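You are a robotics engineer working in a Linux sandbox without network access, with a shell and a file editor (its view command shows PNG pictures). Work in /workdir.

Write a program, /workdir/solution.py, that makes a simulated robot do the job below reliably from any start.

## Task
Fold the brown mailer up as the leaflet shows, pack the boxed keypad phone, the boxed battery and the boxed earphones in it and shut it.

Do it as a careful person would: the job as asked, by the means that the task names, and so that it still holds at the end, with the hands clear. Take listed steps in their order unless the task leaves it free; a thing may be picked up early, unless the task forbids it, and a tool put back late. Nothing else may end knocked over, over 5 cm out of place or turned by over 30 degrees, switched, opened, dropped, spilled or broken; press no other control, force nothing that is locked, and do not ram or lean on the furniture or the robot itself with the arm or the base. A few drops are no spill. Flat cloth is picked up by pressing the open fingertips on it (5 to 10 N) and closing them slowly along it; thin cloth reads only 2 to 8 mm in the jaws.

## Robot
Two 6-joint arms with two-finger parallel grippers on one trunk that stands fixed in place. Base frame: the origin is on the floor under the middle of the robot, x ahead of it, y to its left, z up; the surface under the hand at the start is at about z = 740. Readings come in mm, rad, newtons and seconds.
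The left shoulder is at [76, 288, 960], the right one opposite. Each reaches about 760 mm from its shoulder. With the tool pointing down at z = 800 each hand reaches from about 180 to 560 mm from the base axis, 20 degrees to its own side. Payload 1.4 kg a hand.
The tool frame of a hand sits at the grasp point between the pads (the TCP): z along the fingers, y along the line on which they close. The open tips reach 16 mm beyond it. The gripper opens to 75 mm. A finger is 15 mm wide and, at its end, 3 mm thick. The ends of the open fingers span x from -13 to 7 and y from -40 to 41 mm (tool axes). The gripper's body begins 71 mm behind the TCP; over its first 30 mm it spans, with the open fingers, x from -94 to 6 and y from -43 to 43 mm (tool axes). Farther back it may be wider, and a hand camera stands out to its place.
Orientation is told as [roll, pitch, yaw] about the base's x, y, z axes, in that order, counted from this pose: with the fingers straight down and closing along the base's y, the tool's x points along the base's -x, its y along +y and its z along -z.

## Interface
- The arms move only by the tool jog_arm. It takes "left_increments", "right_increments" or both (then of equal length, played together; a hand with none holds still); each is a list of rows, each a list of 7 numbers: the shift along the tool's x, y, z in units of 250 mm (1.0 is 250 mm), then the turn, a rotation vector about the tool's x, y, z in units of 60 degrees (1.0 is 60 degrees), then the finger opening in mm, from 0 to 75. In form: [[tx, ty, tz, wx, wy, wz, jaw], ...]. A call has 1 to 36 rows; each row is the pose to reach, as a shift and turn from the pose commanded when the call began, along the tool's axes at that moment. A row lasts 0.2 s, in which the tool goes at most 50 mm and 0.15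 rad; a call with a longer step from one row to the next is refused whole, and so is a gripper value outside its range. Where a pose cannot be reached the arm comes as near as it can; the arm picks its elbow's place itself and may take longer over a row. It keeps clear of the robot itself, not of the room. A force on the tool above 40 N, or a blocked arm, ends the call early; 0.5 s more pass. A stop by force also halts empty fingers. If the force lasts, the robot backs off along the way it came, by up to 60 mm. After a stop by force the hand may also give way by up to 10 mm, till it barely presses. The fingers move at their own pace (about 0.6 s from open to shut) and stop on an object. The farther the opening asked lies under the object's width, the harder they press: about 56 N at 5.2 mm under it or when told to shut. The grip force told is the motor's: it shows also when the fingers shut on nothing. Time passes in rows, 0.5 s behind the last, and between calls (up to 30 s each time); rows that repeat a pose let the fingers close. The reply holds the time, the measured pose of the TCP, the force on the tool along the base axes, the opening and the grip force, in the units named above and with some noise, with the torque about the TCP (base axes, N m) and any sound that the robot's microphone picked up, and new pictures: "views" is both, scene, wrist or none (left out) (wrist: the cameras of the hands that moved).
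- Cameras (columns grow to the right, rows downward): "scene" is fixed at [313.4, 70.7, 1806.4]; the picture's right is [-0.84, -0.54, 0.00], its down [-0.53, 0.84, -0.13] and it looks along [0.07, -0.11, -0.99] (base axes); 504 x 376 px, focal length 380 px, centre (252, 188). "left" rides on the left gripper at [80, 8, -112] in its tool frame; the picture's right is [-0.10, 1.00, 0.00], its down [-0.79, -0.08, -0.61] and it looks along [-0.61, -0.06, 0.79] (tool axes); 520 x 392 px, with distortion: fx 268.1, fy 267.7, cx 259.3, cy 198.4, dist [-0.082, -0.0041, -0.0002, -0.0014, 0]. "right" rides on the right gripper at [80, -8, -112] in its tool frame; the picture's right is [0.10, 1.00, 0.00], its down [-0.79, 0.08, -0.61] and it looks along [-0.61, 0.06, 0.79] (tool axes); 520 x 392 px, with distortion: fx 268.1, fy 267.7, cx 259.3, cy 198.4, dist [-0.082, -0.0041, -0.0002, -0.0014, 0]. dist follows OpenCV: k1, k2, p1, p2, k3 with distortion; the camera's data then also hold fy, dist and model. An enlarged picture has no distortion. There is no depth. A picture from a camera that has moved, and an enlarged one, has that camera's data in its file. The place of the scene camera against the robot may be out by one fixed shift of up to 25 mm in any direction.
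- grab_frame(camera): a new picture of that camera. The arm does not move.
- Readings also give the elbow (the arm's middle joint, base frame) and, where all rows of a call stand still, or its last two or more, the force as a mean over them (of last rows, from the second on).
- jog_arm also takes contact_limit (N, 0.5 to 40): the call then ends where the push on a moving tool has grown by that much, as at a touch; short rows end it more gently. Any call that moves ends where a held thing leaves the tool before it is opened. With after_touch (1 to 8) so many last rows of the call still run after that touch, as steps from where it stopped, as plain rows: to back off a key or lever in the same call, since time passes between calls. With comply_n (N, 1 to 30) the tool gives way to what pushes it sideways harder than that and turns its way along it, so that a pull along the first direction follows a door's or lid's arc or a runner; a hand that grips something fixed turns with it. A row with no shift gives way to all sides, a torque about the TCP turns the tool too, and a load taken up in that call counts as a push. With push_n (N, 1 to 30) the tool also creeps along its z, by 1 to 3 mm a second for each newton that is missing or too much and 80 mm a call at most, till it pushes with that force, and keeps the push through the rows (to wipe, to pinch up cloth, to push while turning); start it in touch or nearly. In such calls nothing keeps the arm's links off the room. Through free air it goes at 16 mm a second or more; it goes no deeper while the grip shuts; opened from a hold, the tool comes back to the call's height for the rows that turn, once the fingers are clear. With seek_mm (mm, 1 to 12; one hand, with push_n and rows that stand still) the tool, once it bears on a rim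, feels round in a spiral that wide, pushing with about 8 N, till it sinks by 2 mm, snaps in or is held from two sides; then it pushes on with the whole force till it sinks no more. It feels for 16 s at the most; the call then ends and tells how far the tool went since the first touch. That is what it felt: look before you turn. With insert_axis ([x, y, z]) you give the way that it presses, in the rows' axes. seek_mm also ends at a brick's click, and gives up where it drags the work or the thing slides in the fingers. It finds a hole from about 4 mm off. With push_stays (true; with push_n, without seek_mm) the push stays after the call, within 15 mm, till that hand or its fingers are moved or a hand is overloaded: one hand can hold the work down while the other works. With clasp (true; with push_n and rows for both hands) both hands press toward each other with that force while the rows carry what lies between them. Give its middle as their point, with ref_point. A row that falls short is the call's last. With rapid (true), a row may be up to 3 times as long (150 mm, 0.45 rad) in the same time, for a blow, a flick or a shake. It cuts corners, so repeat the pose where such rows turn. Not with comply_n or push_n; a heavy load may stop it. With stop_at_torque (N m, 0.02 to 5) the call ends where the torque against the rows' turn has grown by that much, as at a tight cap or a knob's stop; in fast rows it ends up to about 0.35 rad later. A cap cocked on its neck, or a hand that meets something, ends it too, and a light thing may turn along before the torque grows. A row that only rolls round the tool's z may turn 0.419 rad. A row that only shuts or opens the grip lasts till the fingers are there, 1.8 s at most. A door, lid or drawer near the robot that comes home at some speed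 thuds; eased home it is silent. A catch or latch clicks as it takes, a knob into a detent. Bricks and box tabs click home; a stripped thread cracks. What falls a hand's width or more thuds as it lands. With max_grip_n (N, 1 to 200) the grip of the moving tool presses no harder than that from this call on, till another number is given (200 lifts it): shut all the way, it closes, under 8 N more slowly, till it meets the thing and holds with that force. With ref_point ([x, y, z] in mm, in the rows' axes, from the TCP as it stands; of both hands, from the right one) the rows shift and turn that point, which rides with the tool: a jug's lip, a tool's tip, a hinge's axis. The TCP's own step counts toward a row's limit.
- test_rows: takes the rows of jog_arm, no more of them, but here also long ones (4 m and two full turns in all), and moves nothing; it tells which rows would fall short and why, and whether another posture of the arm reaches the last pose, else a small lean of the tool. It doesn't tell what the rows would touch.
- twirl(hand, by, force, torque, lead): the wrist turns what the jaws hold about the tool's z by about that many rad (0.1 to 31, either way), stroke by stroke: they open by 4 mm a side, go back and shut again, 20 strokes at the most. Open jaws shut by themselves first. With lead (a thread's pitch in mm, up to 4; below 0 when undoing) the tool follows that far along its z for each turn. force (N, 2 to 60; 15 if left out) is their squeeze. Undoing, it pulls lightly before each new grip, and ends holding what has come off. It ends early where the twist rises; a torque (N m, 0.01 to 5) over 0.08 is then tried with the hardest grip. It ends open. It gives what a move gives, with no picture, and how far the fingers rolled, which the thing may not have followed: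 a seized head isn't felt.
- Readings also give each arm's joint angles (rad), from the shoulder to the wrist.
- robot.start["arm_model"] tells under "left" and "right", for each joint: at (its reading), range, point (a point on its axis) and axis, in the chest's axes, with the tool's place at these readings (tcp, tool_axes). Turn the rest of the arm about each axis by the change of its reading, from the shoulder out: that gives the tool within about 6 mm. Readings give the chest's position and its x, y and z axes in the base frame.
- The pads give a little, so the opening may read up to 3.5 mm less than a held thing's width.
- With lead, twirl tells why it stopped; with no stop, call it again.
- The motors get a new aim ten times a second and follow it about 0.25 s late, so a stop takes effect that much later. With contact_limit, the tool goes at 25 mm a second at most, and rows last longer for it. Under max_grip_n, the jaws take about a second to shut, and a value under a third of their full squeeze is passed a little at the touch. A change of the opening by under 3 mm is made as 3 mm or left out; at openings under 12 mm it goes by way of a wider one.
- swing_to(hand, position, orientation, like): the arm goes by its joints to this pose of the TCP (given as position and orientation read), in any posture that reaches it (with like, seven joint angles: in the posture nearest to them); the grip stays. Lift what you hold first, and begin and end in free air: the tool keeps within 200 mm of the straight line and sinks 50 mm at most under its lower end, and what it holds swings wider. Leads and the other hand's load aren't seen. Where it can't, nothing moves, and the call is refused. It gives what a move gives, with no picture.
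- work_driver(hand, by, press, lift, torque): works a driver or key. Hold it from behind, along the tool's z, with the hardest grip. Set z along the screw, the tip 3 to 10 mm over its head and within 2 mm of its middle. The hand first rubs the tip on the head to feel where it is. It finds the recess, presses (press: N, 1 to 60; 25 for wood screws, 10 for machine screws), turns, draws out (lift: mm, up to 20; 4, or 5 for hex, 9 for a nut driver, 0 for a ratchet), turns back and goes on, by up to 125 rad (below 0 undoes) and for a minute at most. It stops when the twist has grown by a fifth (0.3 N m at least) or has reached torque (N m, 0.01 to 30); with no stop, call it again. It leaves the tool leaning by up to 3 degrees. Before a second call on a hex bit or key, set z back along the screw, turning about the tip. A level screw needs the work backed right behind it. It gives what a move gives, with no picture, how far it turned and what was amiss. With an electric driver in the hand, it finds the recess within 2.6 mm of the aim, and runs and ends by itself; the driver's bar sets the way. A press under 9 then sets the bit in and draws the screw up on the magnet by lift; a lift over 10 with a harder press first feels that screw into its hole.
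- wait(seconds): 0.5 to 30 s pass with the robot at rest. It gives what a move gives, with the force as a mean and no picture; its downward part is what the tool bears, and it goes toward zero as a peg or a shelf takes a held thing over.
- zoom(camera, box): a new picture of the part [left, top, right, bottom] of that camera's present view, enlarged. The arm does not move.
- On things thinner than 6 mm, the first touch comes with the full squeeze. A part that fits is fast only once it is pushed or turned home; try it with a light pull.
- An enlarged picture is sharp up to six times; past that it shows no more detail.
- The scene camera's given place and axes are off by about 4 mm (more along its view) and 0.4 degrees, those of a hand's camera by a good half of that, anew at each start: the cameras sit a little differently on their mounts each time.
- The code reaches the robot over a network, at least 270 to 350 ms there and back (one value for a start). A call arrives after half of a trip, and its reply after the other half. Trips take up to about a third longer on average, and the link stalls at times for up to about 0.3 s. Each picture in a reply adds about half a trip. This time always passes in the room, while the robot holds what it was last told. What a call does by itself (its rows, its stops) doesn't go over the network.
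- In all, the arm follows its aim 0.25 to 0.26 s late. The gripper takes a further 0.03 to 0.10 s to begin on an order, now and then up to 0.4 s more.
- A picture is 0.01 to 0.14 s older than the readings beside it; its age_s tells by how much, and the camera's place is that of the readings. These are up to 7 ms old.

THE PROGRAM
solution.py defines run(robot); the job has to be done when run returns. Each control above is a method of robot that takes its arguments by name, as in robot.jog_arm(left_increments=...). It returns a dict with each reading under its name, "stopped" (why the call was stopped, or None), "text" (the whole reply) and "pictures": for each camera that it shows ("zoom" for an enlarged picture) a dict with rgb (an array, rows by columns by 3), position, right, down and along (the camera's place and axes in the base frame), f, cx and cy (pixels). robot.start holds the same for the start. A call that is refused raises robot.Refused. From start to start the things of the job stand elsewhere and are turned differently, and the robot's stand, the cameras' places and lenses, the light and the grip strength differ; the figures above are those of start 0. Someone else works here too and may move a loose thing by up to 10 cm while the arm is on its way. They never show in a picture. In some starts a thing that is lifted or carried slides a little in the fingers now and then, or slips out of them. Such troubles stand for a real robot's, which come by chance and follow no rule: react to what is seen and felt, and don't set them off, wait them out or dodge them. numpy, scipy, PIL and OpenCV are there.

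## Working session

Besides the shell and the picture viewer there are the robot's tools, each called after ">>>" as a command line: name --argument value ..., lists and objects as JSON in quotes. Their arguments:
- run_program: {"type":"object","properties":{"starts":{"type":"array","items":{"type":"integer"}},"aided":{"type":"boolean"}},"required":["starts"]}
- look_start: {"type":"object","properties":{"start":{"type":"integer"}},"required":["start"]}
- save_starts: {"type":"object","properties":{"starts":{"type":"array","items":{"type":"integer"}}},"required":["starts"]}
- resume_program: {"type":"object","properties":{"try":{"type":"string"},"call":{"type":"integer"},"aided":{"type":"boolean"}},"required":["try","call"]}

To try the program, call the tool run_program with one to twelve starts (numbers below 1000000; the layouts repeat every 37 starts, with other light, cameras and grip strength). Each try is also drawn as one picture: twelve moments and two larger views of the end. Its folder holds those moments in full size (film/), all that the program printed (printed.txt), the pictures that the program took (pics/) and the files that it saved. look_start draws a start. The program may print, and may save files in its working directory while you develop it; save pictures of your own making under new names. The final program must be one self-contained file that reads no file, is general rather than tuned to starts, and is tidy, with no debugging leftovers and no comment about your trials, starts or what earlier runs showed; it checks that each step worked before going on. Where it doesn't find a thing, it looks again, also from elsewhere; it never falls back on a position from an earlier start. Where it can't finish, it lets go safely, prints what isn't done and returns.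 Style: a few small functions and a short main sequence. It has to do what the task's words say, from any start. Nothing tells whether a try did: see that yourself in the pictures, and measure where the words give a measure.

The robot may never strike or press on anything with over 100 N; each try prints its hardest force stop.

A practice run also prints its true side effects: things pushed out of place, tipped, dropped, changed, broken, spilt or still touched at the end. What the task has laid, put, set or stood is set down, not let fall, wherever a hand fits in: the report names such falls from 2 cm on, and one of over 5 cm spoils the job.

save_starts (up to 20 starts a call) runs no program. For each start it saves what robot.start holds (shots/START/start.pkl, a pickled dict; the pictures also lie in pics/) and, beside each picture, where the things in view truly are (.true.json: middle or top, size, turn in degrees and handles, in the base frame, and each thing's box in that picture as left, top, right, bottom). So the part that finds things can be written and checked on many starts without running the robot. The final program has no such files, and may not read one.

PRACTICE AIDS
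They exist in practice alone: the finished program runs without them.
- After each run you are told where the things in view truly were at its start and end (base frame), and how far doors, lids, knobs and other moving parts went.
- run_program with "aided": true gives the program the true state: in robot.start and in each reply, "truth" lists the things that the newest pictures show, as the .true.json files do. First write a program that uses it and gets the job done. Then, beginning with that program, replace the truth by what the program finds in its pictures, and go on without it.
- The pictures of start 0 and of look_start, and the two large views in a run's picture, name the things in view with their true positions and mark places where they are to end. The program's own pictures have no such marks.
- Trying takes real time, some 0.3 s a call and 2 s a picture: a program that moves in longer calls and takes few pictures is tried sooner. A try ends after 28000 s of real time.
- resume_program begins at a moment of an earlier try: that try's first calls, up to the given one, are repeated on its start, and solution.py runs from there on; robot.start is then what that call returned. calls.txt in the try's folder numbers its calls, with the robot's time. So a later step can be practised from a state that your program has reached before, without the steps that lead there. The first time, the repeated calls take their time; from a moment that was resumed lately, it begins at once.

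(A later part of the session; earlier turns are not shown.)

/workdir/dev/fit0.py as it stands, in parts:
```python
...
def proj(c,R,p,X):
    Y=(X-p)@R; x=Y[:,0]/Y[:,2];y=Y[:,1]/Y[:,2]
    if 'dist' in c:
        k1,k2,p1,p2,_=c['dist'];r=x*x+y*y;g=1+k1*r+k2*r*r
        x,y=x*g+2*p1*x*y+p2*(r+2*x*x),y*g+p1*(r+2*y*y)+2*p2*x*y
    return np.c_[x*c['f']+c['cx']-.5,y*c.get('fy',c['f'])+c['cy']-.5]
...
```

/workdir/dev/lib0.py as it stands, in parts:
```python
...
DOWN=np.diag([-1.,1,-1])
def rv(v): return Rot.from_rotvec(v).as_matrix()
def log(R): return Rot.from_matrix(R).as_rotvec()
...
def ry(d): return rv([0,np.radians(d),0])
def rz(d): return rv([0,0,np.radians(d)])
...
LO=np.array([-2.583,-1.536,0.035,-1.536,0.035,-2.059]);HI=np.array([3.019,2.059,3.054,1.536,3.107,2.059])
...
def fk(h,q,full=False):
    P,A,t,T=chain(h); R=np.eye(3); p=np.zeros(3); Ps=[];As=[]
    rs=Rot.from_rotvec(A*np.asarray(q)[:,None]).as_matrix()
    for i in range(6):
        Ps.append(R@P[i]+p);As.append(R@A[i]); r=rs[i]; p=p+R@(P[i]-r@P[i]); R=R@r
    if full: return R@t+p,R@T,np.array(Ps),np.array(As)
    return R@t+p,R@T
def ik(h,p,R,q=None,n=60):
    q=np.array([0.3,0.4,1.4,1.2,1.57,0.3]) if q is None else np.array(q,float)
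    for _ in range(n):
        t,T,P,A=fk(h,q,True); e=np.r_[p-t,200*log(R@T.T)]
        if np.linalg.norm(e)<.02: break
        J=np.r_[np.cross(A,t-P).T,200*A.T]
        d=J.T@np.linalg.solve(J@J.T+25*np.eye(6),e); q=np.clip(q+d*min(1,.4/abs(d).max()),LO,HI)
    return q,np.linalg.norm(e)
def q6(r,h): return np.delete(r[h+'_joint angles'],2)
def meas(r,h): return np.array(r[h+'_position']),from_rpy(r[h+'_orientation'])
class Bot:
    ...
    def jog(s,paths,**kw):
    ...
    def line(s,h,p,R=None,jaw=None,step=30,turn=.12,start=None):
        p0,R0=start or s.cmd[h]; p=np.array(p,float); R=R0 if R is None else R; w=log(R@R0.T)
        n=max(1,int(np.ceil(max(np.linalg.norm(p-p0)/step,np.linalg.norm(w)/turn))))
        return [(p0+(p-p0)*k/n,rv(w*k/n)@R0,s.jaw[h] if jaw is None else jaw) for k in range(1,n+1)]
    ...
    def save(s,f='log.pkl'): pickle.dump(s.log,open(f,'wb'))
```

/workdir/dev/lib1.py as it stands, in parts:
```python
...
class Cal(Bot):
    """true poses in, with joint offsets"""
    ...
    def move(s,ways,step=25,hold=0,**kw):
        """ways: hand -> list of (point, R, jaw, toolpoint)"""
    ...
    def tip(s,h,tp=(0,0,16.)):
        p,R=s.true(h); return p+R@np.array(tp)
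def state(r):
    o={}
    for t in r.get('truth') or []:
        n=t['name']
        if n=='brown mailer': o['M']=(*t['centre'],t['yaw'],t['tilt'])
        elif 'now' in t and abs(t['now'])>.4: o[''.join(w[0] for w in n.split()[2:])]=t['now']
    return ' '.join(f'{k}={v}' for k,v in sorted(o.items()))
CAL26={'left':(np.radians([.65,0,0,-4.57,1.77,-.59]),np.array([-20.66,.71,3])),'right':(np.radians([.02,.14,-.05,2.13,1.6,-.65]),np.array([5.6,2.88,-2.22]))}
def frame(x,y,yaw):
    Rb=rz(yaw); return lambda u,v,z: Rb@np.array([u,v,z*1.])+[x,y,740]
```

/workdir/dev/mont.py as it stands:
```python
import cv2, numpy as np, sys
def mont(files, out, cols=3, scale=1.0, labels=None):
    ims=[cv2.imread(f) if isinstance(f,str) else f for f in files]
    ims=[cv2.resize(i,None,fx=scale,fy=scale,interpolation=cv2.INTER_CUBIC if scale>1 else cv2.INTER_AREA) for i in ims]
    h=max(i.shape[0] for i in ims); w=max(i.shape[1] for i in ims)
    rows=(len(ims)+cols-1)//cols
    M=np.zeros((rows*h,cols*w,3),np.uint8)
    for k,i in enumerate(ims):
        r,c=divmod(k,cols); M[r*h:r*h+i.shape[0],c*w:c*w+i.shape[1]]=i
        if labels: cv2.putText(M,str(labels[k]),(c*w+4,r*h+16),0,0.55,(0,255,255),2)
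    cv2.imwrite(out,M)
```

```bash
cd /workdir; cat > dev/e4.py <<'E'
import time
def run(robot):
    b=Cal(robot,CAL26); W=frame(440,18,-93.9); T0=time.time()
    def rep(tag,h,tp=(0,0,16.)):
        t=rz(93.9)@(b.tip(h,tp)-W(0,0,0)); g=rz(93.9)@(b.goal[h][0]+b.goal[h][1]@np.array(tp)-W(0,0,0))
        print(tag,g.round(0),t.round(1),b.last[h+'_force'],state(b.last).replace('.0,',','))
    RR=rz(86)@ry(-30)@DOWN
    RL=ry(-15)@rz(-94)@ry(-20)@DOWN; tp=(1,0,16)
    b.move({'right':[(W(70,30,80),RR,0),(W(70,30,-30),RR,0)],'left':[(W(-50,-140,80),RL,0,tp)]},hold=2,views='both'); rep('press','right')
    def L(tag,*pts,step=8,R=None,**kw):
        b.move({'left':[(W(-50,v,z),RL if R is None else R,0,tp) for v,z in pts]},step=step,**kw); rep(tag,'left',tp)
    def arc(r,a,off=0): a=np.radians(a); return (-59-r*np.cos(a)-off*np.sin(a),1.5+r*np.sin(a)-off*np.cos(a))
    L('in',(-136,8),(-136,-3),(-105,-3))
    L('up',arc(45,10),arc(45,20))
    L('up',arc(45,30),arc(45,45))
    L('back',arc(80,35),(-140,10))
    L('in',(-130,4),(-105,6))
    for a in (60,90,90,120,150,180,200):
        L('fold%d'%a,*[arc(40,x,4) for x in np.arange(max(20,a/2-15),a+1,15)],arc(40,a,4),hold=1,views='both' if a==150 else 'none')
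        if a==90 and b.last['time']>30: print(state(robot.wait(seconds=15)))
        L('off',*[arc(40,x,4) for x in np.arange(a,a/2-30,-15)],step=12)
    robot.grab_frame(camera='scene')
E
cat dev/lib0.py dev/lib1.py dev/e4.py > solution.py
```

```text
(no output)
```

>>> run_program --starts '[26]' --aided true

```text
start 26: the program ran to its end; ended at 59 s after 21 calls; force stops 0; side effects: post mailer is still touched; picture: runs/008_start26/film.png
truly, at the start (base frame, mm): brown mailer middle [440.0, 18.0, 741.0], turned -94.0 degrees; boxed keypad phone middle [380.0, 378.0, 749.0], turned -12.0 degrees; brown mailer inside top [444.0, 18.0, 743.0], turned -94.0 degrees; boxed battery middle [430.0, -277.0, 748.0], turned -48.0 degrees; boxed earphones middle [615.0, -252.0, 748.0], turned -84.0 degrees; brown mailer left front ear middle [359.0, 145.0, 741.0], turned to -0.0 degrees (shut 90.0, open 0.0); brown mailer front wall middle [350.0, 24.0, 741.0], turned to 0.0 degrees (shut 90.0, open 0.0); brown mailer right front ear middle [343.0, -97.0, 741.0], turned to -0.0 degrees (shut 90.0, open 0.0); brown mailer left outer wall middle [449.0, 148.0, 741.0], turned to -0.0 degrees (shut 90.0, open 0.0); brown mailer left wall top middle [451.0, 183.0, 741.0], turned to 0.0 degrees (shut 90.0, open 0.0); brown mailer right wall top middle [429.0, -146.0, 741.0], turned to 0.0 degrees (shut 90.0, open 0.0); brown mailer left inner wall middle [454.0, 217.0, 741.0], turned to 0.0 degrees (shut 90.0, open 0.0); brown mailer right outer wall middle [432.0, -111.0, 741.0], turned to -0.0 degrees (shut 90.0, open 0.0); brown mailer right inner wall middle [427.0, -180.0, 741.0], turned to 0.0 degrees (shut 90.0, open 0.0); brown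 mailer left back ear middle [537.0, 133.0, 741.0], turned to 0.0 degrees (shut 90.0, open 0.0); brown mailer back wall middle [531.0, 12.0, 741.0], turned to -0.0 degrees (shut 90.0, open 0.0)
truly, at the end (base frame, mm): brown mailer middle [444.0, 22.0, 741.0], turned -94.0 degrees; boxed keypad phone middle [380.0, 378.0, 749.0], turned -12.0 degrees; brown mailer inside top [448.0, 21.0, 743.0], turned -94.0 degrees; boxed battery middle [430.0, -277.0, 748.0], turned -48.0 degrees; boxed earphones middle [615.0, -252.0, 748.0], turned -84.0 degrees; brown mailer right outer wall middle [436.0, -108.0, 741.0], turned to 0.0 degrees (shut 90.0, open 0.0); brown mailer front wall middle [354.0, 27.0, 742.0], turned to 0.1 degrees (shut 90.0, open 0.0); brown mailer right back ear middle [526.0, -105.0, 742.0], turned to 0.0 degrees (shut 90.0, open 0.0); brown mailer left front ear middle [363.0, 148.0, 742.0], turned to -0.0 degrees (shut 90.0, open 0.0); brown mailer back wall middle [535.0, 16.0, 741.0], turned to 0.0 degrees (shut 90.0, open 0.0); brown mailer right wall top middle [434.0, -143.0, 742.0], turned to -0.0 degrees (shut 90.0, open 0.0); brown mailer left outer wall middle [453.0, 151.0, 742.0], turned to 0.0 degrees (shut 90.0, open 0.0); brown mailer right inner wall middle [432.0, -177.0, 742.0], turned to -0.0 degrees (shut 90.0, open 0.0); brown mailer right front ear middle [348.0, -94.0, 742.0], turned to 0.0 degrees (shut 90.0, open 0.0); brown mailer left wall top middle [455.0, 186.0, 742.0], turned to -0.0 degrees (shut 90.0, open 0.0); brown mailer right lid wing middle [617.0, -100.0, 741.0], turned to 0.0 degrees (shut 90.0, open 0.0)
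truly, parts that move: brown mailer left front ear turns from 90 (shut) to 0 (open) degrees: -0 at the start, -0 to -0 on the way, -0 at the end; brown mailer front wall turns from 90 (shut) to 0 (open) degrees: 0 at the start, 0 to 0.1 on the way, 0.1 at the end; brown mailer right front ear turns from 90 (shut) to 0 (open) degrees: -0 at the start, -0 to -0 on the way, 0 at the end; brown mailer left outer wall turns from 90 (shut) to 0 (open) degrees: -0 at the start, -0 to -0 on the way, 0 at the end; brown mailer left wall top turns from 90 (shut) to 0 (open) degrees: 0 at the start, 0 to 0 on the way, -0 at the end; brown mailer right wall top turns from 90 (shut) to 0 (open) degrees: 0 at the start, 0 to 0 on the way, -0 at the end; brown mailer left inner wall turns from 90 (shut) to 0 (open) degrees: 0 at the start, 0 to 0 on the way, 0 at the end; brown mailer right outer wall turns from 90 (shut) to 0 (open) degrees: -0 at the start, -0 to -0 on the way, 0 at the end
press [ 70.  30. -30.] [63.1 33.8  2.4] [-5.0, -3.4, 13.3] M=(443, 21, 741, -94, 0)
in [ -50. -105.   -3.] [ -49.1 -133.     1.9] [-12.0, 3.0, 15.1] M=(444, 21, 741, -94, 0)
up [ -50. -101.   17.] [ -50.5 -106.3   13. ] [-0.9, -0.5, -2.4] M=(444, 21, 741, -94, 0)
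up [-50. -91.  33.] [-49.9 -93.7  29.6] [-4.0, 2.1, -0.3] M=(444, 21, 741, -94, 0)
back [ -50. -140.   10.] [ -49.8 -139.7   11.8] [1.4, 1.2, 1.8] M=(444, 21, 741, -94, 0)
in [ -50. -105.    6.] [ -50.5 -106.     7.2] [-0.3, -1.1, -1.9] M=(444, 21, 741, -94, 0)
fold60 [-50. -82.  34.] [-50.9 -84.6  30.8] [0.1, -0.4, -1.4] M=(444, 21, 741, -94, 0)
off [-50. -99.   8.] [-49.4 -98.2   9.9] [2.5, -1.0, 0.2] M=(444, 21, 741, -94, 0)
fold90 [-50. -63.  42.] [-49.8 -63.1  42.8] [-0.2, -0.4, 0.7] M=(444, 21, 741, -94, 0)
off [-50. -96.  18.] [-48.5 -95.1  21. ] [0.0, 0.3, 1.0] M=(444, 21, 741, -94, 0)
fold90 [-50. -63.  42.] [-49.2 -63.4  42.2] [-0.9, -0.1, 0.6] M=(444, 21, 741, -94, 0)
off [-50. -96.  18.] [-48.6 -94.6  20.7] [3.4, -0.7, -0.5] M=(444, 21, 741, -94, 0)
fold120 [-50. -42.  38.] [-49.2 -42.3  38.4] [-4.0, 2.7, 0.2] M=(444, 21, 741, -94, 0)
off [-50. -90.  27.] [-49.7 -90.2  25.7] [2.9, -1.4, -2.7] M=(444, 21, 741, -94, 0)
fold150 [-50. -26.  25.] [-49.4 -27.2  25.7] [-0.6, 0.1, 0.1] M=(444, 21, 741, -94, 0)
off [-50. -82.  34.] [-50.5 -83.4  32.8] [-2.7, 1.9, 0.2] M=(444, 21, 741, -94, 0)
fold180 [-50. -19.   6.] [-50.7 -20.2   5.5] [-1.1, 1.3, -0.3] M=(444, 21, 741, -94, 0)
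off [-50. -73.  39.] [-50.6 -71.7  35.9] [2.9, -1.7, -0.8] M=(444, 21, 741, -94, 0)
fold200 [-50. -20.  -8.] [-50.8 -21.4   4.3] [-4.0, 1.7, 8.4] M=(444, 22, 741, -94, 0)
off [-50. -70.  40.] [-50.4 -71.3  38.7] [3.4, -1.4, 0.2] M=(444, 22, 741, -94, 0)
```

```bash
cd /workdir; head -c 700 $(ls -d runs/* | tail -1)/printed.txt
```

```text
press [ 70.  30. -30.] [63.1 33.8  2.4] [-5.0, -3.4, 13.3] M=(443, 21, 741, -94, 0)
in [ -50. -105.   -3.] [ -49.1 -133.     1.9] [-12.0, 3.0, 15.1] M=(444, 21, 741, -94, 0)
up [ -50. -101.   17.] [ -50.5 -106.3   13. ] [-0.9, -0.5, -2.4] M=(444, 21, 741, -94, 0)
up [-50. -91.  33.] [-49.9 -93.7  29.6] [-4.0, 2.1, -0.3] M=(444, 21, 741, -94, 0)
back [ -50. -140.   10.] [ -49.8 -139.7   11.8] [1.4, 1.2, 1.8] M=(444, 21, 741, -94, 0)
in [ -50. -105.    6.] [ -50.5 -106.     7.2] [-0.3, -1.1, -1.9] M=(444, 21, 741, -94, 0)
fold60 [-50. -82.  34.] [-50.9 -84.6  30.8] [0.1, -0.4, -1.4] M=(444, 21, 741, -94, 0)
off [-50. -99.   8.] [-49.4 -98.2   9.9] [2.5, -1.0, 0.2] M=(444, 21, 741, -94, 0)
fold
```

```bash
cd /workdir; cat > dev/an4.py <<'E'
import sys; sys.path.insert(0,'dev')
from lib0 import *
L=pickle.load(open('runs/005_start26/log.pkl','rb'))
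for h in('left','right'):
    D=[];Tq=[]
    for l in L[2:]:
        if h not in l['pictures']: continue
        q=ik(h,*meas(l,h),q6(l,h))[0];qc=ik(h,*l['cmd'][h],q)[0]
        t,T,P,A=fk(h,q,True);J=np.r_[np.cross(A,(t-P)/1000).T,A.T]
        Tq.append(-J.T@np.r_[l[h+'_force'],l[h+'_wrist_torque']]);D.append(qc-q)
    D=np.array(D);Tq=np.array(Tq)
    for i in range(6):
        k=np.polyfit(D[:,i],Tq[:,i],1);print(h,i,k,'corr',np.corrcoef(D[:,i],Tq[:,i])[0,1].round(2),'dq deg',np.degrees(np.percentile(D[:,i],[5,50,95])),'tau',np.percentile(Tq[:,i],[5,50,95]))
E
python3 dev/an4.py
```

```text
left 0 [-41.07   0.09] corr -0.28 dq deg [-0.19  0.07  0.26] tau [-0.47  0.09  0.62]
left 1 [ 6.62 -0.06] corr 0.08 dq deg [-0.41  0.01  0.45] tau [-0.77 -0.01  0.52]
left 2 [26.77 -0.16] corr 0.2 dq deg [-0.69  0.17  0.59] tau [-1.7   0.08  0.78]
left 3 [-9.38 -0.1 ] corr -0.08 dq deg [-0.57 -0.09  0.4 ] tau [-1.42  0.07  0.58]
left 4 [12.36 -0.02] corr 0.45 dq deg [-0.35  0.03  0.34] tau [-0.2   0.02  0.13]
left 5 [-2.63  0.01] corr -0.17 dq deg [-0.34 -0.04  0.36] tau [-0.09  0.03  0.08]
right 0 [23.49 -0.09] corr 0.27 dq deg [-0.26 -0.06  0.14] tau [-0.34 -0.18  0.3 ]
right 1 [-17.91  -0.05] corr -0.51 dq deg [-0.63  0.    0.81] tau [-0.52 -0.01  0.33]
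right 2 [37.49  0.11] corr 0.56 dq deg [-1.23 -0.09  0.44] tau [-0.95  0.07  0.77]
right 3 [-31.59   0.13] corr -0.48 dq deg [-0.25  0.19  1.05] tau [-0.75  0.05  0.52]
right 4 [1.25 0.05] corr 0.06 dq deg [-0.33  0.04  0.31] tau [-0.06  0.06  0.14]
right 5 [ 6.92 -0.02] corr 0.43 dq deg [-0.32 -0.02  0.25] tau [-0.07 -0.03  0.07]
```

```bash
cd /workdir; cat > dev/e5.py <<'E'
import time
def run(robot):
    b=Cal(robot,CAL26); W=frame(440,18,-93.9); T0=time.time()
    def rep(tag,h,tp=(0,0,16.)):
        t=rz(93.9)@(b.tip(h,tp)-W(0,0,0)); g=rz(93.9)@(b.goal[h][0]+b.goal[h][1]@np.array(tp)-W(0,0,0))
        print(tag,g.round(0),t.round(1),b.last[h+'_force'],state(b.last).replace('.0,',','))
    RR=rz(86)@ry(-15)@DOWN
    RL=ry(-12)@rz(-94)@ry(-20)@DOWN; tp=(1,0,16)
    b.move({'right':[(W(70,30,80),RR,0),(W(70,30,-30),RR,0)],'left':[(W(-50,-140,80),RL,0,tp)]},hold=2,views='both'); rep('press','right')
    def L(tag,*pts,step=8,R=None,**kw):
        b.move({'left':[(W(-50,v,z),RL if R is None else R,0,tp) for v,z in pts]},step=step,**kw); rep(tag,'left',tp)
    def arc(r,a,off=0): a=np.radians(a); return (-59-r*np.cos(a)-off*np.sin(a),1.5+r*np.sin(a)-off*np.cos(a))
    L('down',(-128,8),(-128,0))
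    L('in',(-118,1))
    L('in',(-110,3))
    L('up',arc(48,10),arc(48,20))
    L('up',arc(48,30),arc(48,45))
    L('back',arc(80,35),(-140,10))
    L('in',(-130,4),(-105,6))
    ok=[t['now'] for t in b.last['truth'] if t['name']=='brown mailer front wall'][0]>3
    for k,a in enumerate((60,90,90,120,150,180,200)):
        if not ok: break
        L('fold%d'%a,*[arc(40,x,4) for x in np.arange(max(20,a/2-15),a+1,15)],arc(40,a,4),hold=1,views='both' if a==150 else 'none')
        if k==2: print(state(robot.wait(seconds=15)))
        L('off',*[arc(40,x,4) for x in np.arange(a,a/2-30,-15)],step=12)
    robot.grab_frame(camera='scene')
    for d in ((15,0),(-15,0),(0,15),(0,-15),(0,0)):
        b.move({'right':[(W(70+d[0],30+d[1],-30),RR,0)]},hold=2); rep('lat','right')
    b.save()
E
cat dev/lib0.py dev/lib1.py dev/e5.py > solution.py
```

```text
(no output)
```

>>> run_program --starts '[26]' --aided true

```text
start 26: the program ran to its end; ended at 28 s after 14 calls; force stops 0; side effects: post mailer is still touched; picture: runs/009_start26/film.png
truly, at the start (base frame, mm): brown mailer middle [440.0, 18.0, 741.0], turned -94.0 degrees; boxed keypad phone middle [380.0, 378.0, 749.0], turned -12.0 degrees; brown mailer inside top [444.0, 18.0, 743.0], turned -94.0 degrees; boxed battery middle [430.0, -277.0, 748.0], turned -48.0 degrees; boxed earphones middle [615.0, -252.0, 748.0], turned -84.0 degrees; brown mailer left front ear middle [359.0, 145.0, 741.0], turned to -0.0 degrees (shut 90.0, open 0.0); brown mailer front wall middle [350.0, 24.0, 741.0], turned to 0.0 degrees (shut 90.0, open 0.0); brown mailer right front ear middle [343.0, -97.0, 741.0], turned to -0.0 degrees (shut 90.0, open 0.0); brown mailer left outer wall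 middle [449.0, 148.0, 741.0], turned to -0.0 degrees (shut 90.0, open 0.0); brown mailer left wall top middle [451.0, 183.0, 741.0], turned to 0.0 degrees (shut 90.0, open 0.0); brown mailer right wall top middle [429.0, -146.0, 741.0], turned to 0.0 degrees (shut 90.0, open 0.0); brown mailer left inner wall middle [454.0, 217.0, 741.0], turned to 0.0 degrees (shut 90.0, open 0.0); brown mailer right outer wall middle [432.0, -111.0, 741.0], turned to -0.0 degrees (shut 90.0, open 0.0); brown mailer right inner wall middle [427.0, -180.0, 741.0], turned to 0.0 degrees (shut 90.0, open 0.0); brown mailer left back ear middle [537.0, 133.0, 741.0], turned to 0.0 degrees (shut 90.0, open 0.0); brown mailer back wall middle [531.0, 12.0, 741.0], turned to -0.0 degrees (shut 90.0, open 0.0)
truly, at the end (base frame, mm): brown mailer middle [443.0, 19.0, 741.0], turned -95.0 degrees; boxed keypad phone middle [380.0, 378.0, 749.0], turned -12.0 degrees; brown mailer inside top [447.0, 19.0, 743.0], turned -95.0 degrees; boxed battery middle [430.0, -277.0, 748.0], turned -48.0 degrees; boxed earphones middle [615.0, -252.0, 748.0], turned -84.0 degrees; brown mailer front wall middle [353.0, 28.0, 742.0], turned to -0.0 degrees (shut 90.0, open 0.0); brown mailer right outer wall middle [432.0, -110.0, 742.0], turned to 0.0 degrees (shut 90.0, open 0.0); brown mailer left front ear middle [365.0, 148.0, 742.0], turned to 0.0 degrees (shut 90.0, open 0.0); brown mailer right back ear middle [521.0, -109.0, 742.0], turned to 0.0 degrees (shut 90.0, open 0.0); brown mailer back wall middle [534.0, 11.0, 741.0], turned to 0.0 degrees (shut 90.0, open 0.0); brown mailer right wall top middle [429.0, -145.0, 742.0], turned to -0.0 degrees (shut 90.0, open 0.0); brown mailer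 right front ear middle [344.0, -93.0, 742.0], turned to 0.0 degrees (shut 90.0, open 0.0); brown mailer right inner wall middle [426.0, -179.0, 742.0], turned to -0.0 degrees (shut 90.0, open 0.0); brown mailer left outer wall middle [455.0, 149.0, 742.0], turned to 0.0 degrees (shut 90.0, open 0.0); brown mailer right lid wing middle [613.0, -107.0, 742.0], turned to 0.0 degrees (shut 90.0, open 0.0); brown mailer left wall top middle [458.0, 184.0, 742.0], turned to -0.0 degrees (shut 90.0, open 0.0)
truly, parts that move: brown mailer left front ear turns from 90 (shut) to 0 (open) degrees: -0 at the start, -0 to -0 on the way, 0 at the end; brown mailer front wall turns from 90 (shut) to 0 (open) degrees: 0 at the start, 0 to 0 on the way, -0 at the end; brown mailer right front ear turns from 90 (shut) to 0 (open) degrees: -0 at the start, -0 to -0 on the way, 0 at the end; brown mailer left outer wall turns from 90 (shut) to 0 (open) degrees: -0 at the start, -0 to -0 on the way, 0 at the end; brown mailer left wall top turns from 90 (shut) to 0 (open) degrees: 0 at the start, 0 to 0 on the way, -0 at the end; brown mailer right wall top turns from 90 (shut) to 0 (open) degrees: 0 at the start, 0 to 0 on the way, -0 at the end; brown mailer left inner wall turns from 90 (shut) to 0 (open) degrees: 0 at the start, 0 to 0 on the way, 0 at the end; brown mailer right outer wall turns from 90 (shut) to 0 (open) degrees: -0 at the start, -0 to -0 on the way, 0 at the end
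press [ 70.  30. -30.] [66.6 31.   1.1] [-3.7, -2.1, 11.9] M=(440, 18, 741, -94, 0)
down [ -50. -128.    0.] [ -49.8 -127.5    1.9] [-1.2, 0.1, 2.8] M=(440, 18, 741, -94, 0)
in [ -50. -118.    1.] [ -50.1 -126.8    2. ] [-4.0, 0.8, 4.4] M=(440, 18, 741, -94, 0)
in [ -50. -110.    3.] [ -51.  -123.3    2. ] [-5.4, 1.2, 3.4] M=(441, 18, 741, -94, 0)
up [ -50. -104.   18.] [ -49.2 -107.7   15.7] [-2.7, 1.6, 0.3] M=(443, 19, 741, -95, 0)
up [-50. -93.  35.] [-50.3 -95.8  32.9] [0.0, -0.6, -0.8] M=(443, 19, 741, -95, 0)
back [ -50. -140.   10.] [ -50.2 -139.6   11.6] [0.6, -0.1, 1.5] M=(443, 19, 741, -95, 0)
in [ -50. -105.    6.] [ -51.1 -105.1    6.4] [-4.7, 1.9, 1.2] M=(443, 19, 741, -95, 0)
lat [ 85.  30. -30.] [68.3 33.   1.3] [-0.8, 1.6, 12.2] M=(443, 19, 741, -95, 0)
lat [ 55.  30. -30.] [63.6 31.2  0.7] [-3.9, -4.6, 12.5] M=(443, 19, 741, -95, 0)
lat [ 70.  45. -30.] [67.4 33.9  1. ] [-0.7, 2.1, 10.6] M=(443, 19, 741, -95, 0)
lat [ 70.  15. -30.] [64.5 30.9  1.2] [0.6, -0.7, 12.3] M=(443, 19, 741, -95, 0)
lat [ 70.  30. -30.] [66.8 33.   1. ] [-3.8, -1.3, 10.0] M=(443, 19, 741, -95, 0)
```

```bash
cd /workdir; head -c 700 $(ls -d runs/* | tail -1)/printed.txt
```

```text
press [ 70.  30. -30.] [66.6 31.   1.1] [-3.7, -2.1, 11.9] M=(440, 18, 741, -94, 0)
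down [ -50. -128.    0.] [ -49.8 -127.5    1.9] [-1.2, 0.1, 2.8] M=(440, 18, 741, -94, 0)
in [ -50. -118.    1.] [ -50.1 -126.8    2. ] [-4.0, 0.8, 4.4] M=(440, 18, 741, -94, 0)
in [ -50. -110.    3.] [ -51.  -123.3    2. ] [-5.4, 1.2, 3.4] M=(441, 18, 741, -94, 0)
up [ -50. -104.   18.] [ -49.2 -107.7   15.7] [-2.7, 1.6, 0.3] M=(443, 19, 741, -95, 0)
up [-50. -93.  35.] [-50.3 -95.8  32.9] [0.0, -0.6, -0.8] M=(443, 19, 741, -95, 0)
back [ -50. -140.   10.] [ -50.2 -139.6   11.6] [0.6, -0.1, 1.5] M=(443, 19, 741, -95, 0)
in [ -50. -105.    6.] [ -51.1 -105.1    6.4] [-4.7, 1.9, 1.2] M=(443, 19, 741, -95, 0)
l
```

```bash
cd /workdir; cat > dev/an4.py <<'E'
import sys; sys.path.insert(0,'dev')
from lib0 import *
L=pickle.load(open(sys.argv[1]+'/log.pkl','rb'))
for h in('left','right'):
    D=[];Tq=[]
    for l in L:
        q=ik(h,*meas(l,h),q6(l,h))[0];qc=ik(h,*l['cmd'][h],q)[0]
        t,T,P,A=fk(h,q,True);J=np.r_[np.cross(A,(t-P)/1000).T,A.T]
        Tq.append(-J.T@np.r_[l[h+'_force'],l[h+'_wrist_torque']]);D.append(qc-q)
        if len(sys.argv)>2: print(h[0],np.degrees(D[-1]),Tq[-1])
    D=np.array(D);Tq=np.array(Tq)
    print(h,[np.round(np.polyfit(D[:,i],Tq[:,i],1),2) for i in range(6)],(D*Tq).sum(0)/(D*D).sum(0))
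E
python3 dev/an4.py runs/009_start26 1
```

```text
l [ 0.07  0.36  0.09 -0.28 -0.2  -0.23] [ 0.03  0.3   0.33  0.1  -0.    0.02]
l [-0.24  0.26  0.23 -0.47 -0.53 -0.32] [-0.24  0.7   0.13 -0.09  0.08 -0.01]
l [-0.28  0.72 -0.35 -1.53  0.9  -0.78] [-0.64  0.74 -0.64 -0.58  0.3  -0.12]
l [-0.37  0.59 -0.53 -2.05  1.27 -0.83] [-0.79  0.09 -1.49 -1.03  0.41 -0.23]
l [-0.1  -0.22 -0.16 -0.07  0.58 -0.36] [-0.16 -0.46 -1.22 -0.68  0.17 -0.11]
l [-0.11 -0.21 -0.31  0.15  0.14 -0.33] [-0.18 -0.14  0.04  0.12  0.08  0.02]
l [ 0.37  0.34  0.   -0.25  0.57  0.11] [ 0.07  0.5   0.47  0.13 -0.05  0.05]
l [ 0.02  0.2  -0.3   0.25 -0.27 -0.22] [-0.36 -0.55 -1.83 -1.07  0.16 -0.27]
l [ 0.05  0.2  -0.25  0.18 -0.23 -0.08] [-0.02 -0.12 -0.27 -0.14  0.   -0.04]
l [ 0.05  0.19 -0.23  0.19 -0.26 -0.19] [ 0.03 -0.15 -0.34 -0.18 -0.   -0.05]
l [ 0.04  0.18 -0.21  0.16 -0.23 -0.08] [ 0.26 -0.17 -0.56 -0.33 -0.1  -0.03]
l [ 0.03  0.21 -0.29  0.28 -0.29 -0.21] [ 0.16 -0.1  -0.25 -0.12 -0.05 -0.04]
l [ 0.04  0.21 -0.26  0.24 -0.29 -0.2 ] [ 0.14 -0.16 -0.87 -0.53 -0.07 -0.13]
left [array([73.81, -0.09]), array([57.98, -0.2 ]), array([129.75,  -0.05]), array([12.65, -0.28]), array([11.6 ,  0.05]), array([11.38, -0.01])] [ 78.68  35.37 137.31  19.89  12.51  13.  ]
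r [-0.35  3.41  1.36 -4.34 -0.29 -0.67] [-0.08  4.44  1.26 -0.93  0.01 -0.17]
r [-0.32  3.45  1.23 -4.2  -0.19 -0.65] [-0.16  4.2   1.37 -0.73  0.07 -0.15]
r [-0.31  3.43  1.27 -4.22 -0.19 -0.65] [-0.03  4.52  1.33 -0.88  0.05 -0.19]
r [-0.33  3.47  1.2  -4.08 -0.27 -0.69] [-0.45  4.65  1.44 -0.83  0.16 -0.17]
r [-0.34  3.45  1.26 -3.99 -0.22 -0.62] [ 0.35  4.4   1.32 -0.82 -0.12 -0.14]
r [-0.33  3.46  1.24 -3.99 -0.22 -0.61] [-0.21  4.1   1.23 -0.76  0.04 -0.14]
r [-0.32  3.44  1.28 -4.   -0.22 -0.6 ] [-0.25  4.18  1.23 -0.82  0.16 -0.18]
r [-0.32  3.44  1.28 -4.   -0.22 -0.6 ] [-0.2   4.53  1.37 -0.83  0.08 -0.18]
r [-0.95  3.08  2.   -2.97  1.26 -1.07] [-0.85  5.42  2.91  0.19  0.36 -0.06]
r [ 0.4   3.57  0.86 -5.25 -1.43 -0.68] [ 0.85  4.47  0.91 -1.31 -0.32 -0.14]
r [-0.75  3.41  1.18 -6.22  0.49 -1.43] [-1.01  4.75  2.52  0.04  0.38 -0.11]
r [ 0.43  3.05  2.04 -2.24 -0.44 -0.1 ] [ 0.41  5.49  3.    0.28 -0.11  0.05]
r [-0.21  3.49  1.13 -3.73 -0.34 -0.75] [-0.37  3.7   0.97 -0.82  0.07 -0.2 ]
right [array([66.5 ,  0.18]), array([-157.64,   13.87]), array([104.11,  -0.82]), array([10.36,  0.11]), array([16.01,  0.11]), array([ 3.13, -0.1 ])] [52.8  75.92 70.84  8.92 12.86 10.  ]
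```

```bash
cd /workdir; cat > dev/lib2.py <<'E'
KJ=np.array([80,80,80,10,10,10.])*1000
TIP=np.array([1,0,16.])
class Pose:
    """tool point tp at p, axes R, jaw, force f exerted at tp"""
    def __init__(s,p,R,jaw,tp=TIP,f=(0,0,0)): s.p=np.array(p,float);s.R=R;s.jaw=jaw;s.tp=np.array(tp,float);s.f=np.array(f,float)
    def at(s,tp): return s.p+s.R@(tp-s.tp)
    def but(s,**k): return Pose(**{**s.__dict__,**k})
def blend(a,b,t):
    p=a.at(b.tp); return Pose(p+(b.p-p)*t,rv(log(b.R@a.R.T)*t)@a.R,b.jaw,b.tp,a.f+(b.f-a.f)*t)
class Imp(Bot):
    def __init__(s,robot,cal):
        super().__init__(robot); s.cal=cal; s.qt={}; s.goal={}
        for h in cal: s.sync(h)
    def sync(s,h):
        s.qt[h]=s.q(h)+s.cal[h][0]; p,R=s.true(h); s.goal[h]=Pose(p+R@TIP,R,s.jaw[h])
    def q(s,h): return ik(h,*meas(s.last,h),q6(s.last,h))[0]
    def true(s,h):
        t,T=fk(h,s.q(h)+s.cal[h][0]); return t+s.cal[h][1],T
    def tip(s,h,tp=None):
        p,R=s.true(h); return p+R@(s.goal[h].tp if tp is None else np.array(tp))
    def force(s,h):
        q=s.q(h); qc=ik(h,*s.cmd[h],q)[0]; t,T,P,A=fk(h,q+s.cal[h][0],True)
        w=np.array([1/350,1/600,1/600,1/80,1/60,1/60]); J=np.cross(A,t+T@s.goal[h].tp-P)
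        return np.linalg.lstsq(J*w[:,None],KJ*(qc-q)*w,rcond=None)[0]
    def tocmd(s,h,g):
        p=g.at(np.zeros(3))-s.cal[h][1]; q,e=ik(h,p,g.R,s.qt[h]); s.qt[h]=q
        t,T,P,A=fk(h,q,True); q=q-s.cal[h][0]+np.cross(A,t+T@g.tp-P)@g.f/KJ
        if e>1 or (q<LO).any() or (q>HI).any(): print('UNREACH',h,g.p,round(e,1),q)
        return fk(h,np.clip(q,LO,HI))
    def move(s,ways,step=25,hold=0,**kw):
        """ways: hand -> list of Pose; the k-th poses of both hands are reached together"""
        paths={h:[] for h in ways}; prev=dict(s.cmd)
        for k in range(max(map(len,ways.values()))):
            G={h:w[min(k,len(w)-1)] for h,w in ways.items()}
            n=max(1,*[int(np.ceil(max(np.linalg.norm(g.p-s.goal[h].at(g.tp))/step,np.linalg.norm(log(g.R@s.goal[h].R.T))/.12,np.linalg.norm(g.f-s.goal[h].f)/4))) for h,g in G.items()])
            for i in range(1,n+1):
                C={h:s.tocmd(h,blend(s.goal[h],g,i/n)) for h,g in G.items()}
                m=max(len(s.line(h,*C[h],0,48,.145,prev[h])) for h in G)
                for h in G:
                    (p0,R0),(p1,R1)=prev[h],C[h]; w=log(R1@R0.T)
                    paths[h]+=[(p0+(p1-p0)*j/m,rv(w*j/m)@R0,G[h].jaw) for j in range(1,m+1)]; prev[h]=C[h]
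            s.goal.update(G)
        r=s.jog({h:p+[p[-1]]*hold for h,p in paths.items()},**kw)
        if r['stopped']:
            for h in ways: s.sync(h)
        return r
def angles(r): return {''.join(w[0] for w in t['name'].split()[2:]):t['now'] for t in r.get('truth') or [] if 'now' in t}
def state(r):
    m=[t for t in r.get('truth') or [] if t['name']=='brown mailer']
    return ('M(%d %d %d y%d t%d) '%(*m[0]['centre'],m[0]['yaw'],m[0]['tilt']) if m else '')+' '.join(f'{k}={v}' for k,v in sorted(angles(r).items()) if abs(v)>.4)
CAL26={'left':(np.radians([.65,0,0,-4.57,1.77,-.59]),np.array([-20.66,.71,3])),'right':(np.radians([.02,.14,-.05,2.13,1.6,-.65]),np.array([5.6,2.88,-2.22]))}
def fmt(v,d=0): return '('+' '.join('%.*f'%(d,x) for x in v)+')'
E
cat > dev/e6.py <<'E'
def run(robot):
    b=Imp(robot,CAL26); Rb=rz(-93.9); O=np.array([440,18,740.])
    def P(p,R,jaw,tp=TIP,f=(0,0,0)): return Pose(O+Rb@p,R,jaw,tp,Rb@f)
    def rep(tag,h):
        print(tag,fmt(Rb.T@(b.goal[h].p-O)),fmt(Rb.T@(b.tip(h)-O),1),'F',fmt(Rb.T@b.force(h),1),state(b.last))
    RR=rz(86)@ry(-15)@DOWN
    RL=ry(-20)@rz(-94)@DOWN
    sg=np.sign((Rb.T@RL[:,1])[1]); tp=(1,-sg*15,16)
    H=lambda f:P((10,30,3),RR,0,(6,0,16),f)
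    b.move({'right':[P((10,30,80),RR,0),H((0,0,0)),H((0,0,-14))],'left':[P((-20,-140,80),RL,30,tp)]},hold=2,views='both'); rep('press','right')
    def L(tag,*pts,step=8,hf=None,**kw):
        w={'left':[P((-20,v,z),RL,30,tp,(0,fv,fz)) for v,z,fv,fz in pts]}
        if hf is not None: w['right']=[H((0,-hf,-14))]
        b.move(w,step=step,**kw); rep(tag,'left')
    def arc(r,a,off=0,fr=0,ft=0): a=np.radians(a); c,s=np.cos(a),np.sin(a); return (-59-r*c-off*s,1.5+r*s-off*c,fr*c+ft*s,-fr*s+ft*c)
    L('down',(-127,8,0,0),(-127,1,0,-1))
    L('in',(-122,1,5,-.5),hf=3,hold=1)
    L('up',arc(62.5,5,0,5,.5),arc(62.5,15,0,5,1))
    L('up',arc(62.5,30,0,5,1.5))
    L('up',arc(62.5,45,0,5,2))
    L('back',arc(70,40),arc(80,35),(-140,10,0,0),hf=0)
    L('in',(-130,4,0,0),(-105,6,0,0))
    ok=angles(b.last)['fw']>3
    tp=(1,-sg*1,16); RL=ry(-10)@rz(-94)@ry(-20)@DOWN
    def L(tag,*pts,step=8,hf=None,**kw):
        w={'left':[P((-40,v,z),RL,0,tp,(0,fv,fz)) for v,z,fv,fz in pts]}
        b.move(w,step=step,**kw); rep(tag,'left')
    for k,a in enumerate((60,90,90,120,150,180,180)):
        if not ok: break
        if k==0: L('close',(-140,10,0,0),(-140,10,0,0),(-130,5,0,0),(-105,7,0,0))
        L('fold%d'%a,*[arc(42,x,4,0,x/30) for x in np.arange(max(20,a/2-15),a+1,15)],arc(42,a,4,0,a/30*(1+(k==6))),hold=1,views='both' if a==150 else 'none')
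        if k==2: print(state(robot.wait(seconds=15)))
        L('off',*[arc(42,x,4) for x in np.arange(a,a/2-30,-15)],step=12)
    robot.grab_frame(camera='scene')
    b.save()
E
cat dev/lib0.py dev/lib2.py dev/e6.py > solution.py
```

```text
(no output)
```

>>> run_program --starts '[26]' --aided true

```text
start 26: the program ran to its end; ended at 15 s after 9 calls; force stops 0; side effects: none; picture: runs/010_start26/film.png
truly, at the start (base frame, mm): brown mailer middle [440.0, 18.0, 741.0], turned -94.0 degrees; boxed keypad phone middle [380.0, 378.0, 749.0], turned -12.0 degrees; brown mailer inside top [444.0, 18.0, 743.0], turned -94.0 degrees; boxed battery middle [430.0, -277.0, 748.0], turned -48.0 degrees; boxed earphones middle [615.0, -252.0, 748.0], turned -84.0 degrees; brown mailer left front ear middle [359.0, 145.0, 741.0], turned to -0.0 degrees (shut 90.0, open 0.0); brown mailer front wall middle [350.0, 24.0, 741.0], turned to 0.0 degrees (shut 90.0, open 0.0); brown mailer right front ear middle [343.0, -97.0, 741.0], turned to -0.0 degrees (shut 90.0, open 0.0); brown mailer left outer wall middle [449.0, 148.0, 741.0], turned to -0.0 degrees (shut 90.0, open 0.0); brown mailer left wall top middle [451.0, 183.0, 741.0], turned to 0.0 degrees (shut 90.0, open 0.0); brown mailer right wall top middle [429.0, -146.0, 741.0], turned to 0.0 degrees (shut 90.0, open 0.0); brown mailer left inner wall middle [454.0, 217.0, 741.0], turned to 0.0 degrees (shut 90.0, open 0.0); brown mailer right outer wall middle [432.0, -111.0, 741.0], turned to -0.0 degrees (shut 90.0, open 0.0); brown mailer right inner wall middle [427.0, -180.0, 741.0], turned to 0.0 degrees (shut 90.0, open 0.0); brown mailer left back ear middle [537.0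, 133.0, 741.0], turned to 0.0 degrees (shut 90.0, open 0.0); brown mailer back wall middle [531.0, 12.0, 741.0], turned to -0.0 degrees (shut 90.0, open 0.0)
truly, at the end (base frame, mm): brown mailer middle [440.0, 18.0, 741.0], turned -94.0 degrees; boxed keypad phone middle [380.0, 378.0, 749.0], turned -12.0 degrees; brown mailer inside top [444.0, 18.0, 743.0], turned -94.0 degrees; boxed earphones middle [615.0, -252.0, 748.0], turned -84.0 degrees; brown mailer front wall middle [350.0, 24.0, 741.0], turned to 0.0 degrees (shut 90.0, open 0.0); brown mailer left front ear middle [359.0, 145.0, 741.0], turned to -0.0 degrees (shut 90.0, open 0.0); brown mailer right outer wall middle [432.0, -111.0, 741.0], turned to -0.0 degrees (shut 90.0, open 0.0); brown mailer right wall top middle [429.0, -146.0, 741.0], turned to 0.0 degrees (shut 90.0, open 0.0); brown mailer right front ear middle [343.0, -97.0, 741.0], turned to -0.0 degrees (shut 90.0, open 0.0); brown mailer right back ear middle [521.0, -109.0, 741.0], turned to 0.0 degrees (shut 90.0, open 0.0); brown mailer back wall middle [531.0, 12.0, 741.0], turned to -0.0 degrees (shut 90.0, open 0.0); brown mailer right inner wall middle [427.0, -180.0, 741.0], turned to 0.0 degrees (shut 90.0, open 0.0); brown mailer left outer wall middle [449.0, 148.0, 741.0], turned to -0.0 degrees (shut 90.0, open 0.0); brown mailer left wall top middle [451.0, 183.0, 741.0], turned to 0.0 degrees (shut 90.0, open 0.0); brown mailer right lid wing middle [613.0, -104.0, 741.0], turned to 0.0 degrees (shut 90.0, open 0.0); brown mailer lid middle [619.0, 6.0, 741.0], turned to -0.0 degrees (shut 90.0, open 0.0)
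truly, parts that move: brown mailer left front ear turns from 90 (shut) to 0 (open) degrees: -0 at the start, -0 to -0 on the way, -0 at the end; brown mailer front wall turns from 90 (shut) to 0 (open) degrees: 0 at the start, 0 to 0 on the way, 0 at the end; brown mailer right front ear turns from 90 (shut) to 0 (open) degrees: -0 at the start, -0 to -0 on the way, -0 at the end; brown mailer left outer wall turns from 90 (shut) to 0 (open) degrees: -0 at the start, -0 to -0 on the way, -0 at the end; brown mailer left wall top turns from 90 (shut) to 0 (open) degrees: 0 at the start, 0 to 0 on the way, 0 at the end; brown mailer right wall top turns from 90 (shut) to 0 (open) degrees: 0 at the start, 0 to 0 on the way, 0 at the end; brown mailer left inner wall turns from 90 (shut) to 0 (open) degrees: 0 at the start, 0 to 0 on the way, 0 at the end; brown mailer right outer wall turns from 90 (shut) to 0 (open) degrees: -0 at the start, -0 to -0 on the way, -0 at the end
press (10 30 3) (71.7 -27.0 135.6) F (-5.7 7.3 -63.9) M(440 18 741 y-94 t0) 
down (-20 -127 1) (-41.2 -139.4 127.2) F (-1.5 24.2 -62.5) M(440 18 741 y-94 t0) 
in (-20 -122 1) (-40.9 -139.7 127.0) F (-2.1 28.9 -60.9) M(440 18 741 y-94 t0) 
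up (-20 -119 18) (-41.0 -139.7 127.0) F (-2.3 26.9 -52.1) M(440 18 741 y-94 t0) 
up (-20 -113 33) (-42.7 -139.7 128.0) F (-2.7 25.0 -45.8) M(440 18 741 y-94 t0) 
up (-20 -103 46) (-42.6 -139.8 128.0) F (-3.1 23.2 -40.6) M(440 18 741 y-94 t0) 
back (-20 -140 10) (-5.0 -197.0 101.2) F (-3.5 21.0 -59.2) M(440 18 741 y-94 t0) 
in (-20 -105 6) (-23.1 -169.8 90.6) F (-4.9 20.2 -51.4) M(440 18 741 y-94 t0)
```

```bash
cd /workdir; python3 -c "
import pickle,sys
sys.path.insert(0,'dev')
from lib0 import *
from mont import *
L=pickle.load(open('runs/010_start26/log.pkl','rb'))
print(L[0]['text'][-900:]); print([k for k in L[0]]); print(L[1]['text'][-500:])
mont([np.ascontiguousarray(p['rgb'][...,::-1]) for p in L[0]['pictures'].values()],'dev/a.png',3,1.2)
"
```

```text
ion: [0.18, -0.026, -0.951]
left_force: [-0.6, 0.9, 0.7]
left_wrist_torque: [-0.02, 0.01, -0.02]
left_grip_width: 29.8
left_grip_force: 0.1
left_joint angles: [0.796, 0.4, 0.0, 1.721, 0.967, 1.744, -0.157]
left_elbow: [146.1, 211.9, 1202.8]
left hand out of reach, approached as far as the arm can: row 9 (row 9: the arm would meet the other arm; short by 8.0 mm and 0.087 rad)
right_position: [409.2, -42.9, 895.3]
right_orientation: [0.047, -0.204, 0.948]
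right_force: [-5.1, -3.7, -0.8]
right_wrist_torque: [-0.06, 0.0, 0.0]
right_grip_width: 0.0
right_grip_force: 44.8
right_joint angles: [0.625, 0.656, 0.0, 1.271, 1.035, 1.463, -0.318]
right_elbow: [207.0, -194.0, 1169.0]
left joints allow a turn about the tool's z of: [1.92, 0.0]
right joints allow a turn about the tool's z of: [1.571, 0.0]
chest position: [-0.0, -0.1, 960.0]
chest axes: [[1.0, 0.0, 0.0], [0.0, 1.0, 0.0], [0.0, 0.0, 1.0]]
['stopped', 'text', 'time', 'left_position', 'left_orientation', 'left_force', 'left_wrist_torque', 'left_grip_width', 'left_grip_force', 'left_joint angles', 'left_elbow', 'left hand out of reach, approached as far as the arm can', 'right_position', 'right_orientation', 'right_force', 'right_wrist_torque', 'right_grip_width', 'right_grip_force', 'right_joint angles', 'right_elbow', "left joints allow a turn about the tool's z of", "right joints allow a turn about the tool's z of", 'chest position', 'chest axes', 'truth', 'pictures', 'cmd']
er arm; short by 11.0 mm and 0.0 rad)
right_position: [409.3, -43.1, 895.5]
right_orientation: [0.045, -0.204, 0.948]
right_force: [-2.4, -0.9, 0.0]
right_wrist_torque: [-0.01, 0.02, -0.02]
right_grip_width: 0.0
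right_grip_force: 44.7
right_joint angles: [0.625, 0.656, 0.0, 1.271, 1.035, 1.463, -0.318]
right_elbow: [207.0, -194.0, 1169.0]
left joints allow a turn about the tool's z of: [1.92, 0.0]
chest position: [-0.0, -0.1, 960.0]
chest axes: [[1.0, 0.0, 0.0], [0.0, 1.0, 0.0], [0.0, 0.0, 1.0]]
```

View /workdir/dev/a.png

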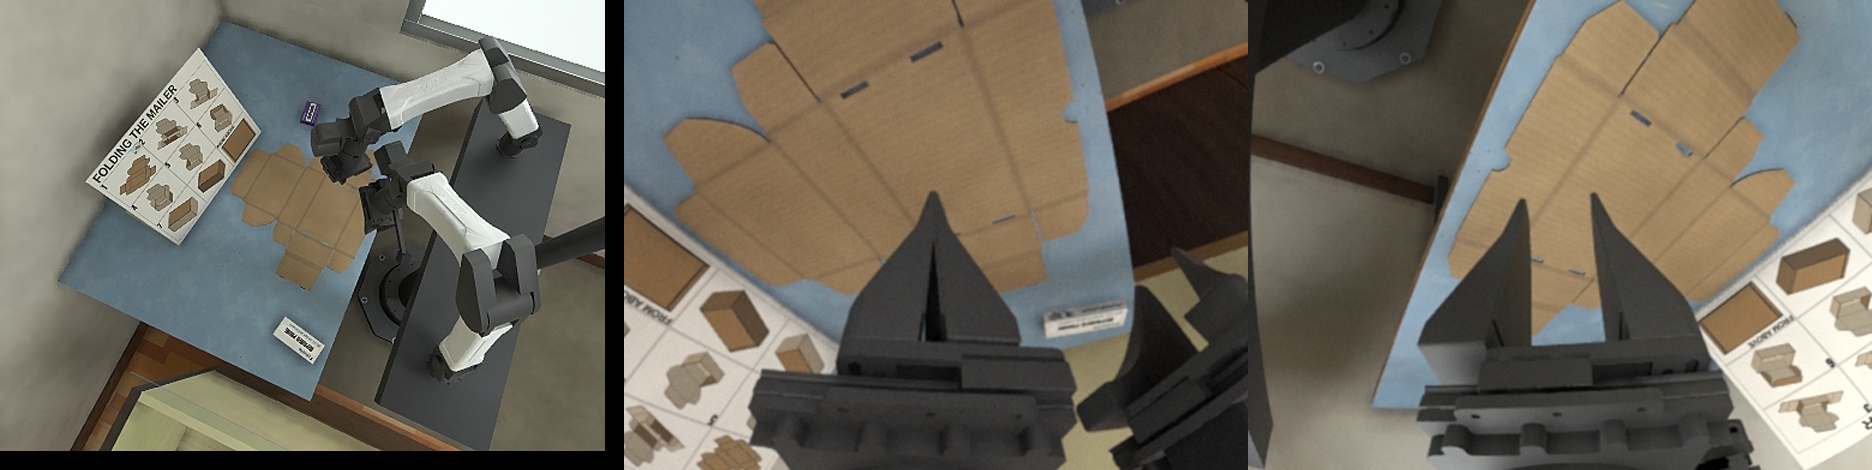

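```bash
cd /workdir; cat > dev/tops.py <<'E'
import sys; sys.path.insert(0,'dev')
from fit0 import *
from mont import mont
ims=[]
for k in range(37):
    s=pickle.load(open(f'shots/{k}/start.pkl','rb'));c=s['pictures']['scene']
    Y,X=np.meshgrid(np.arange(650,-750,-4.),np.arange(950,0,-4.))
    u=proj(c,np.c_[c['right'],c['down'],c['along']],c['position'],np.stack([X,Y,0*X+740],-1).reshape(-1,3)).reshape(X.shape+(2,)).astype('f4')
    im=cv2.remap(c['rgb'][...,::-1],u[...,0],u[...,1],cv2.INTER_LINEAR); im=np.clip(im*(110/np.median(im[im>0])),0,255).astype('u1')
    for x in (200,400,600,800): cv2.line(im,(0,(950-x)//4),(999,(950-x)//4),(0,255,0),1)
    for y in (-300,0,300): cv2.line(im,((650-y)//4,0),((650-y)//4,999),(0,255,0),1)
    ims.append(im)
mont(ims[:36],'dev/a.png',6,1,list(range(37)))
E
python3 dev/tops.py
```

```text
(no output)
```

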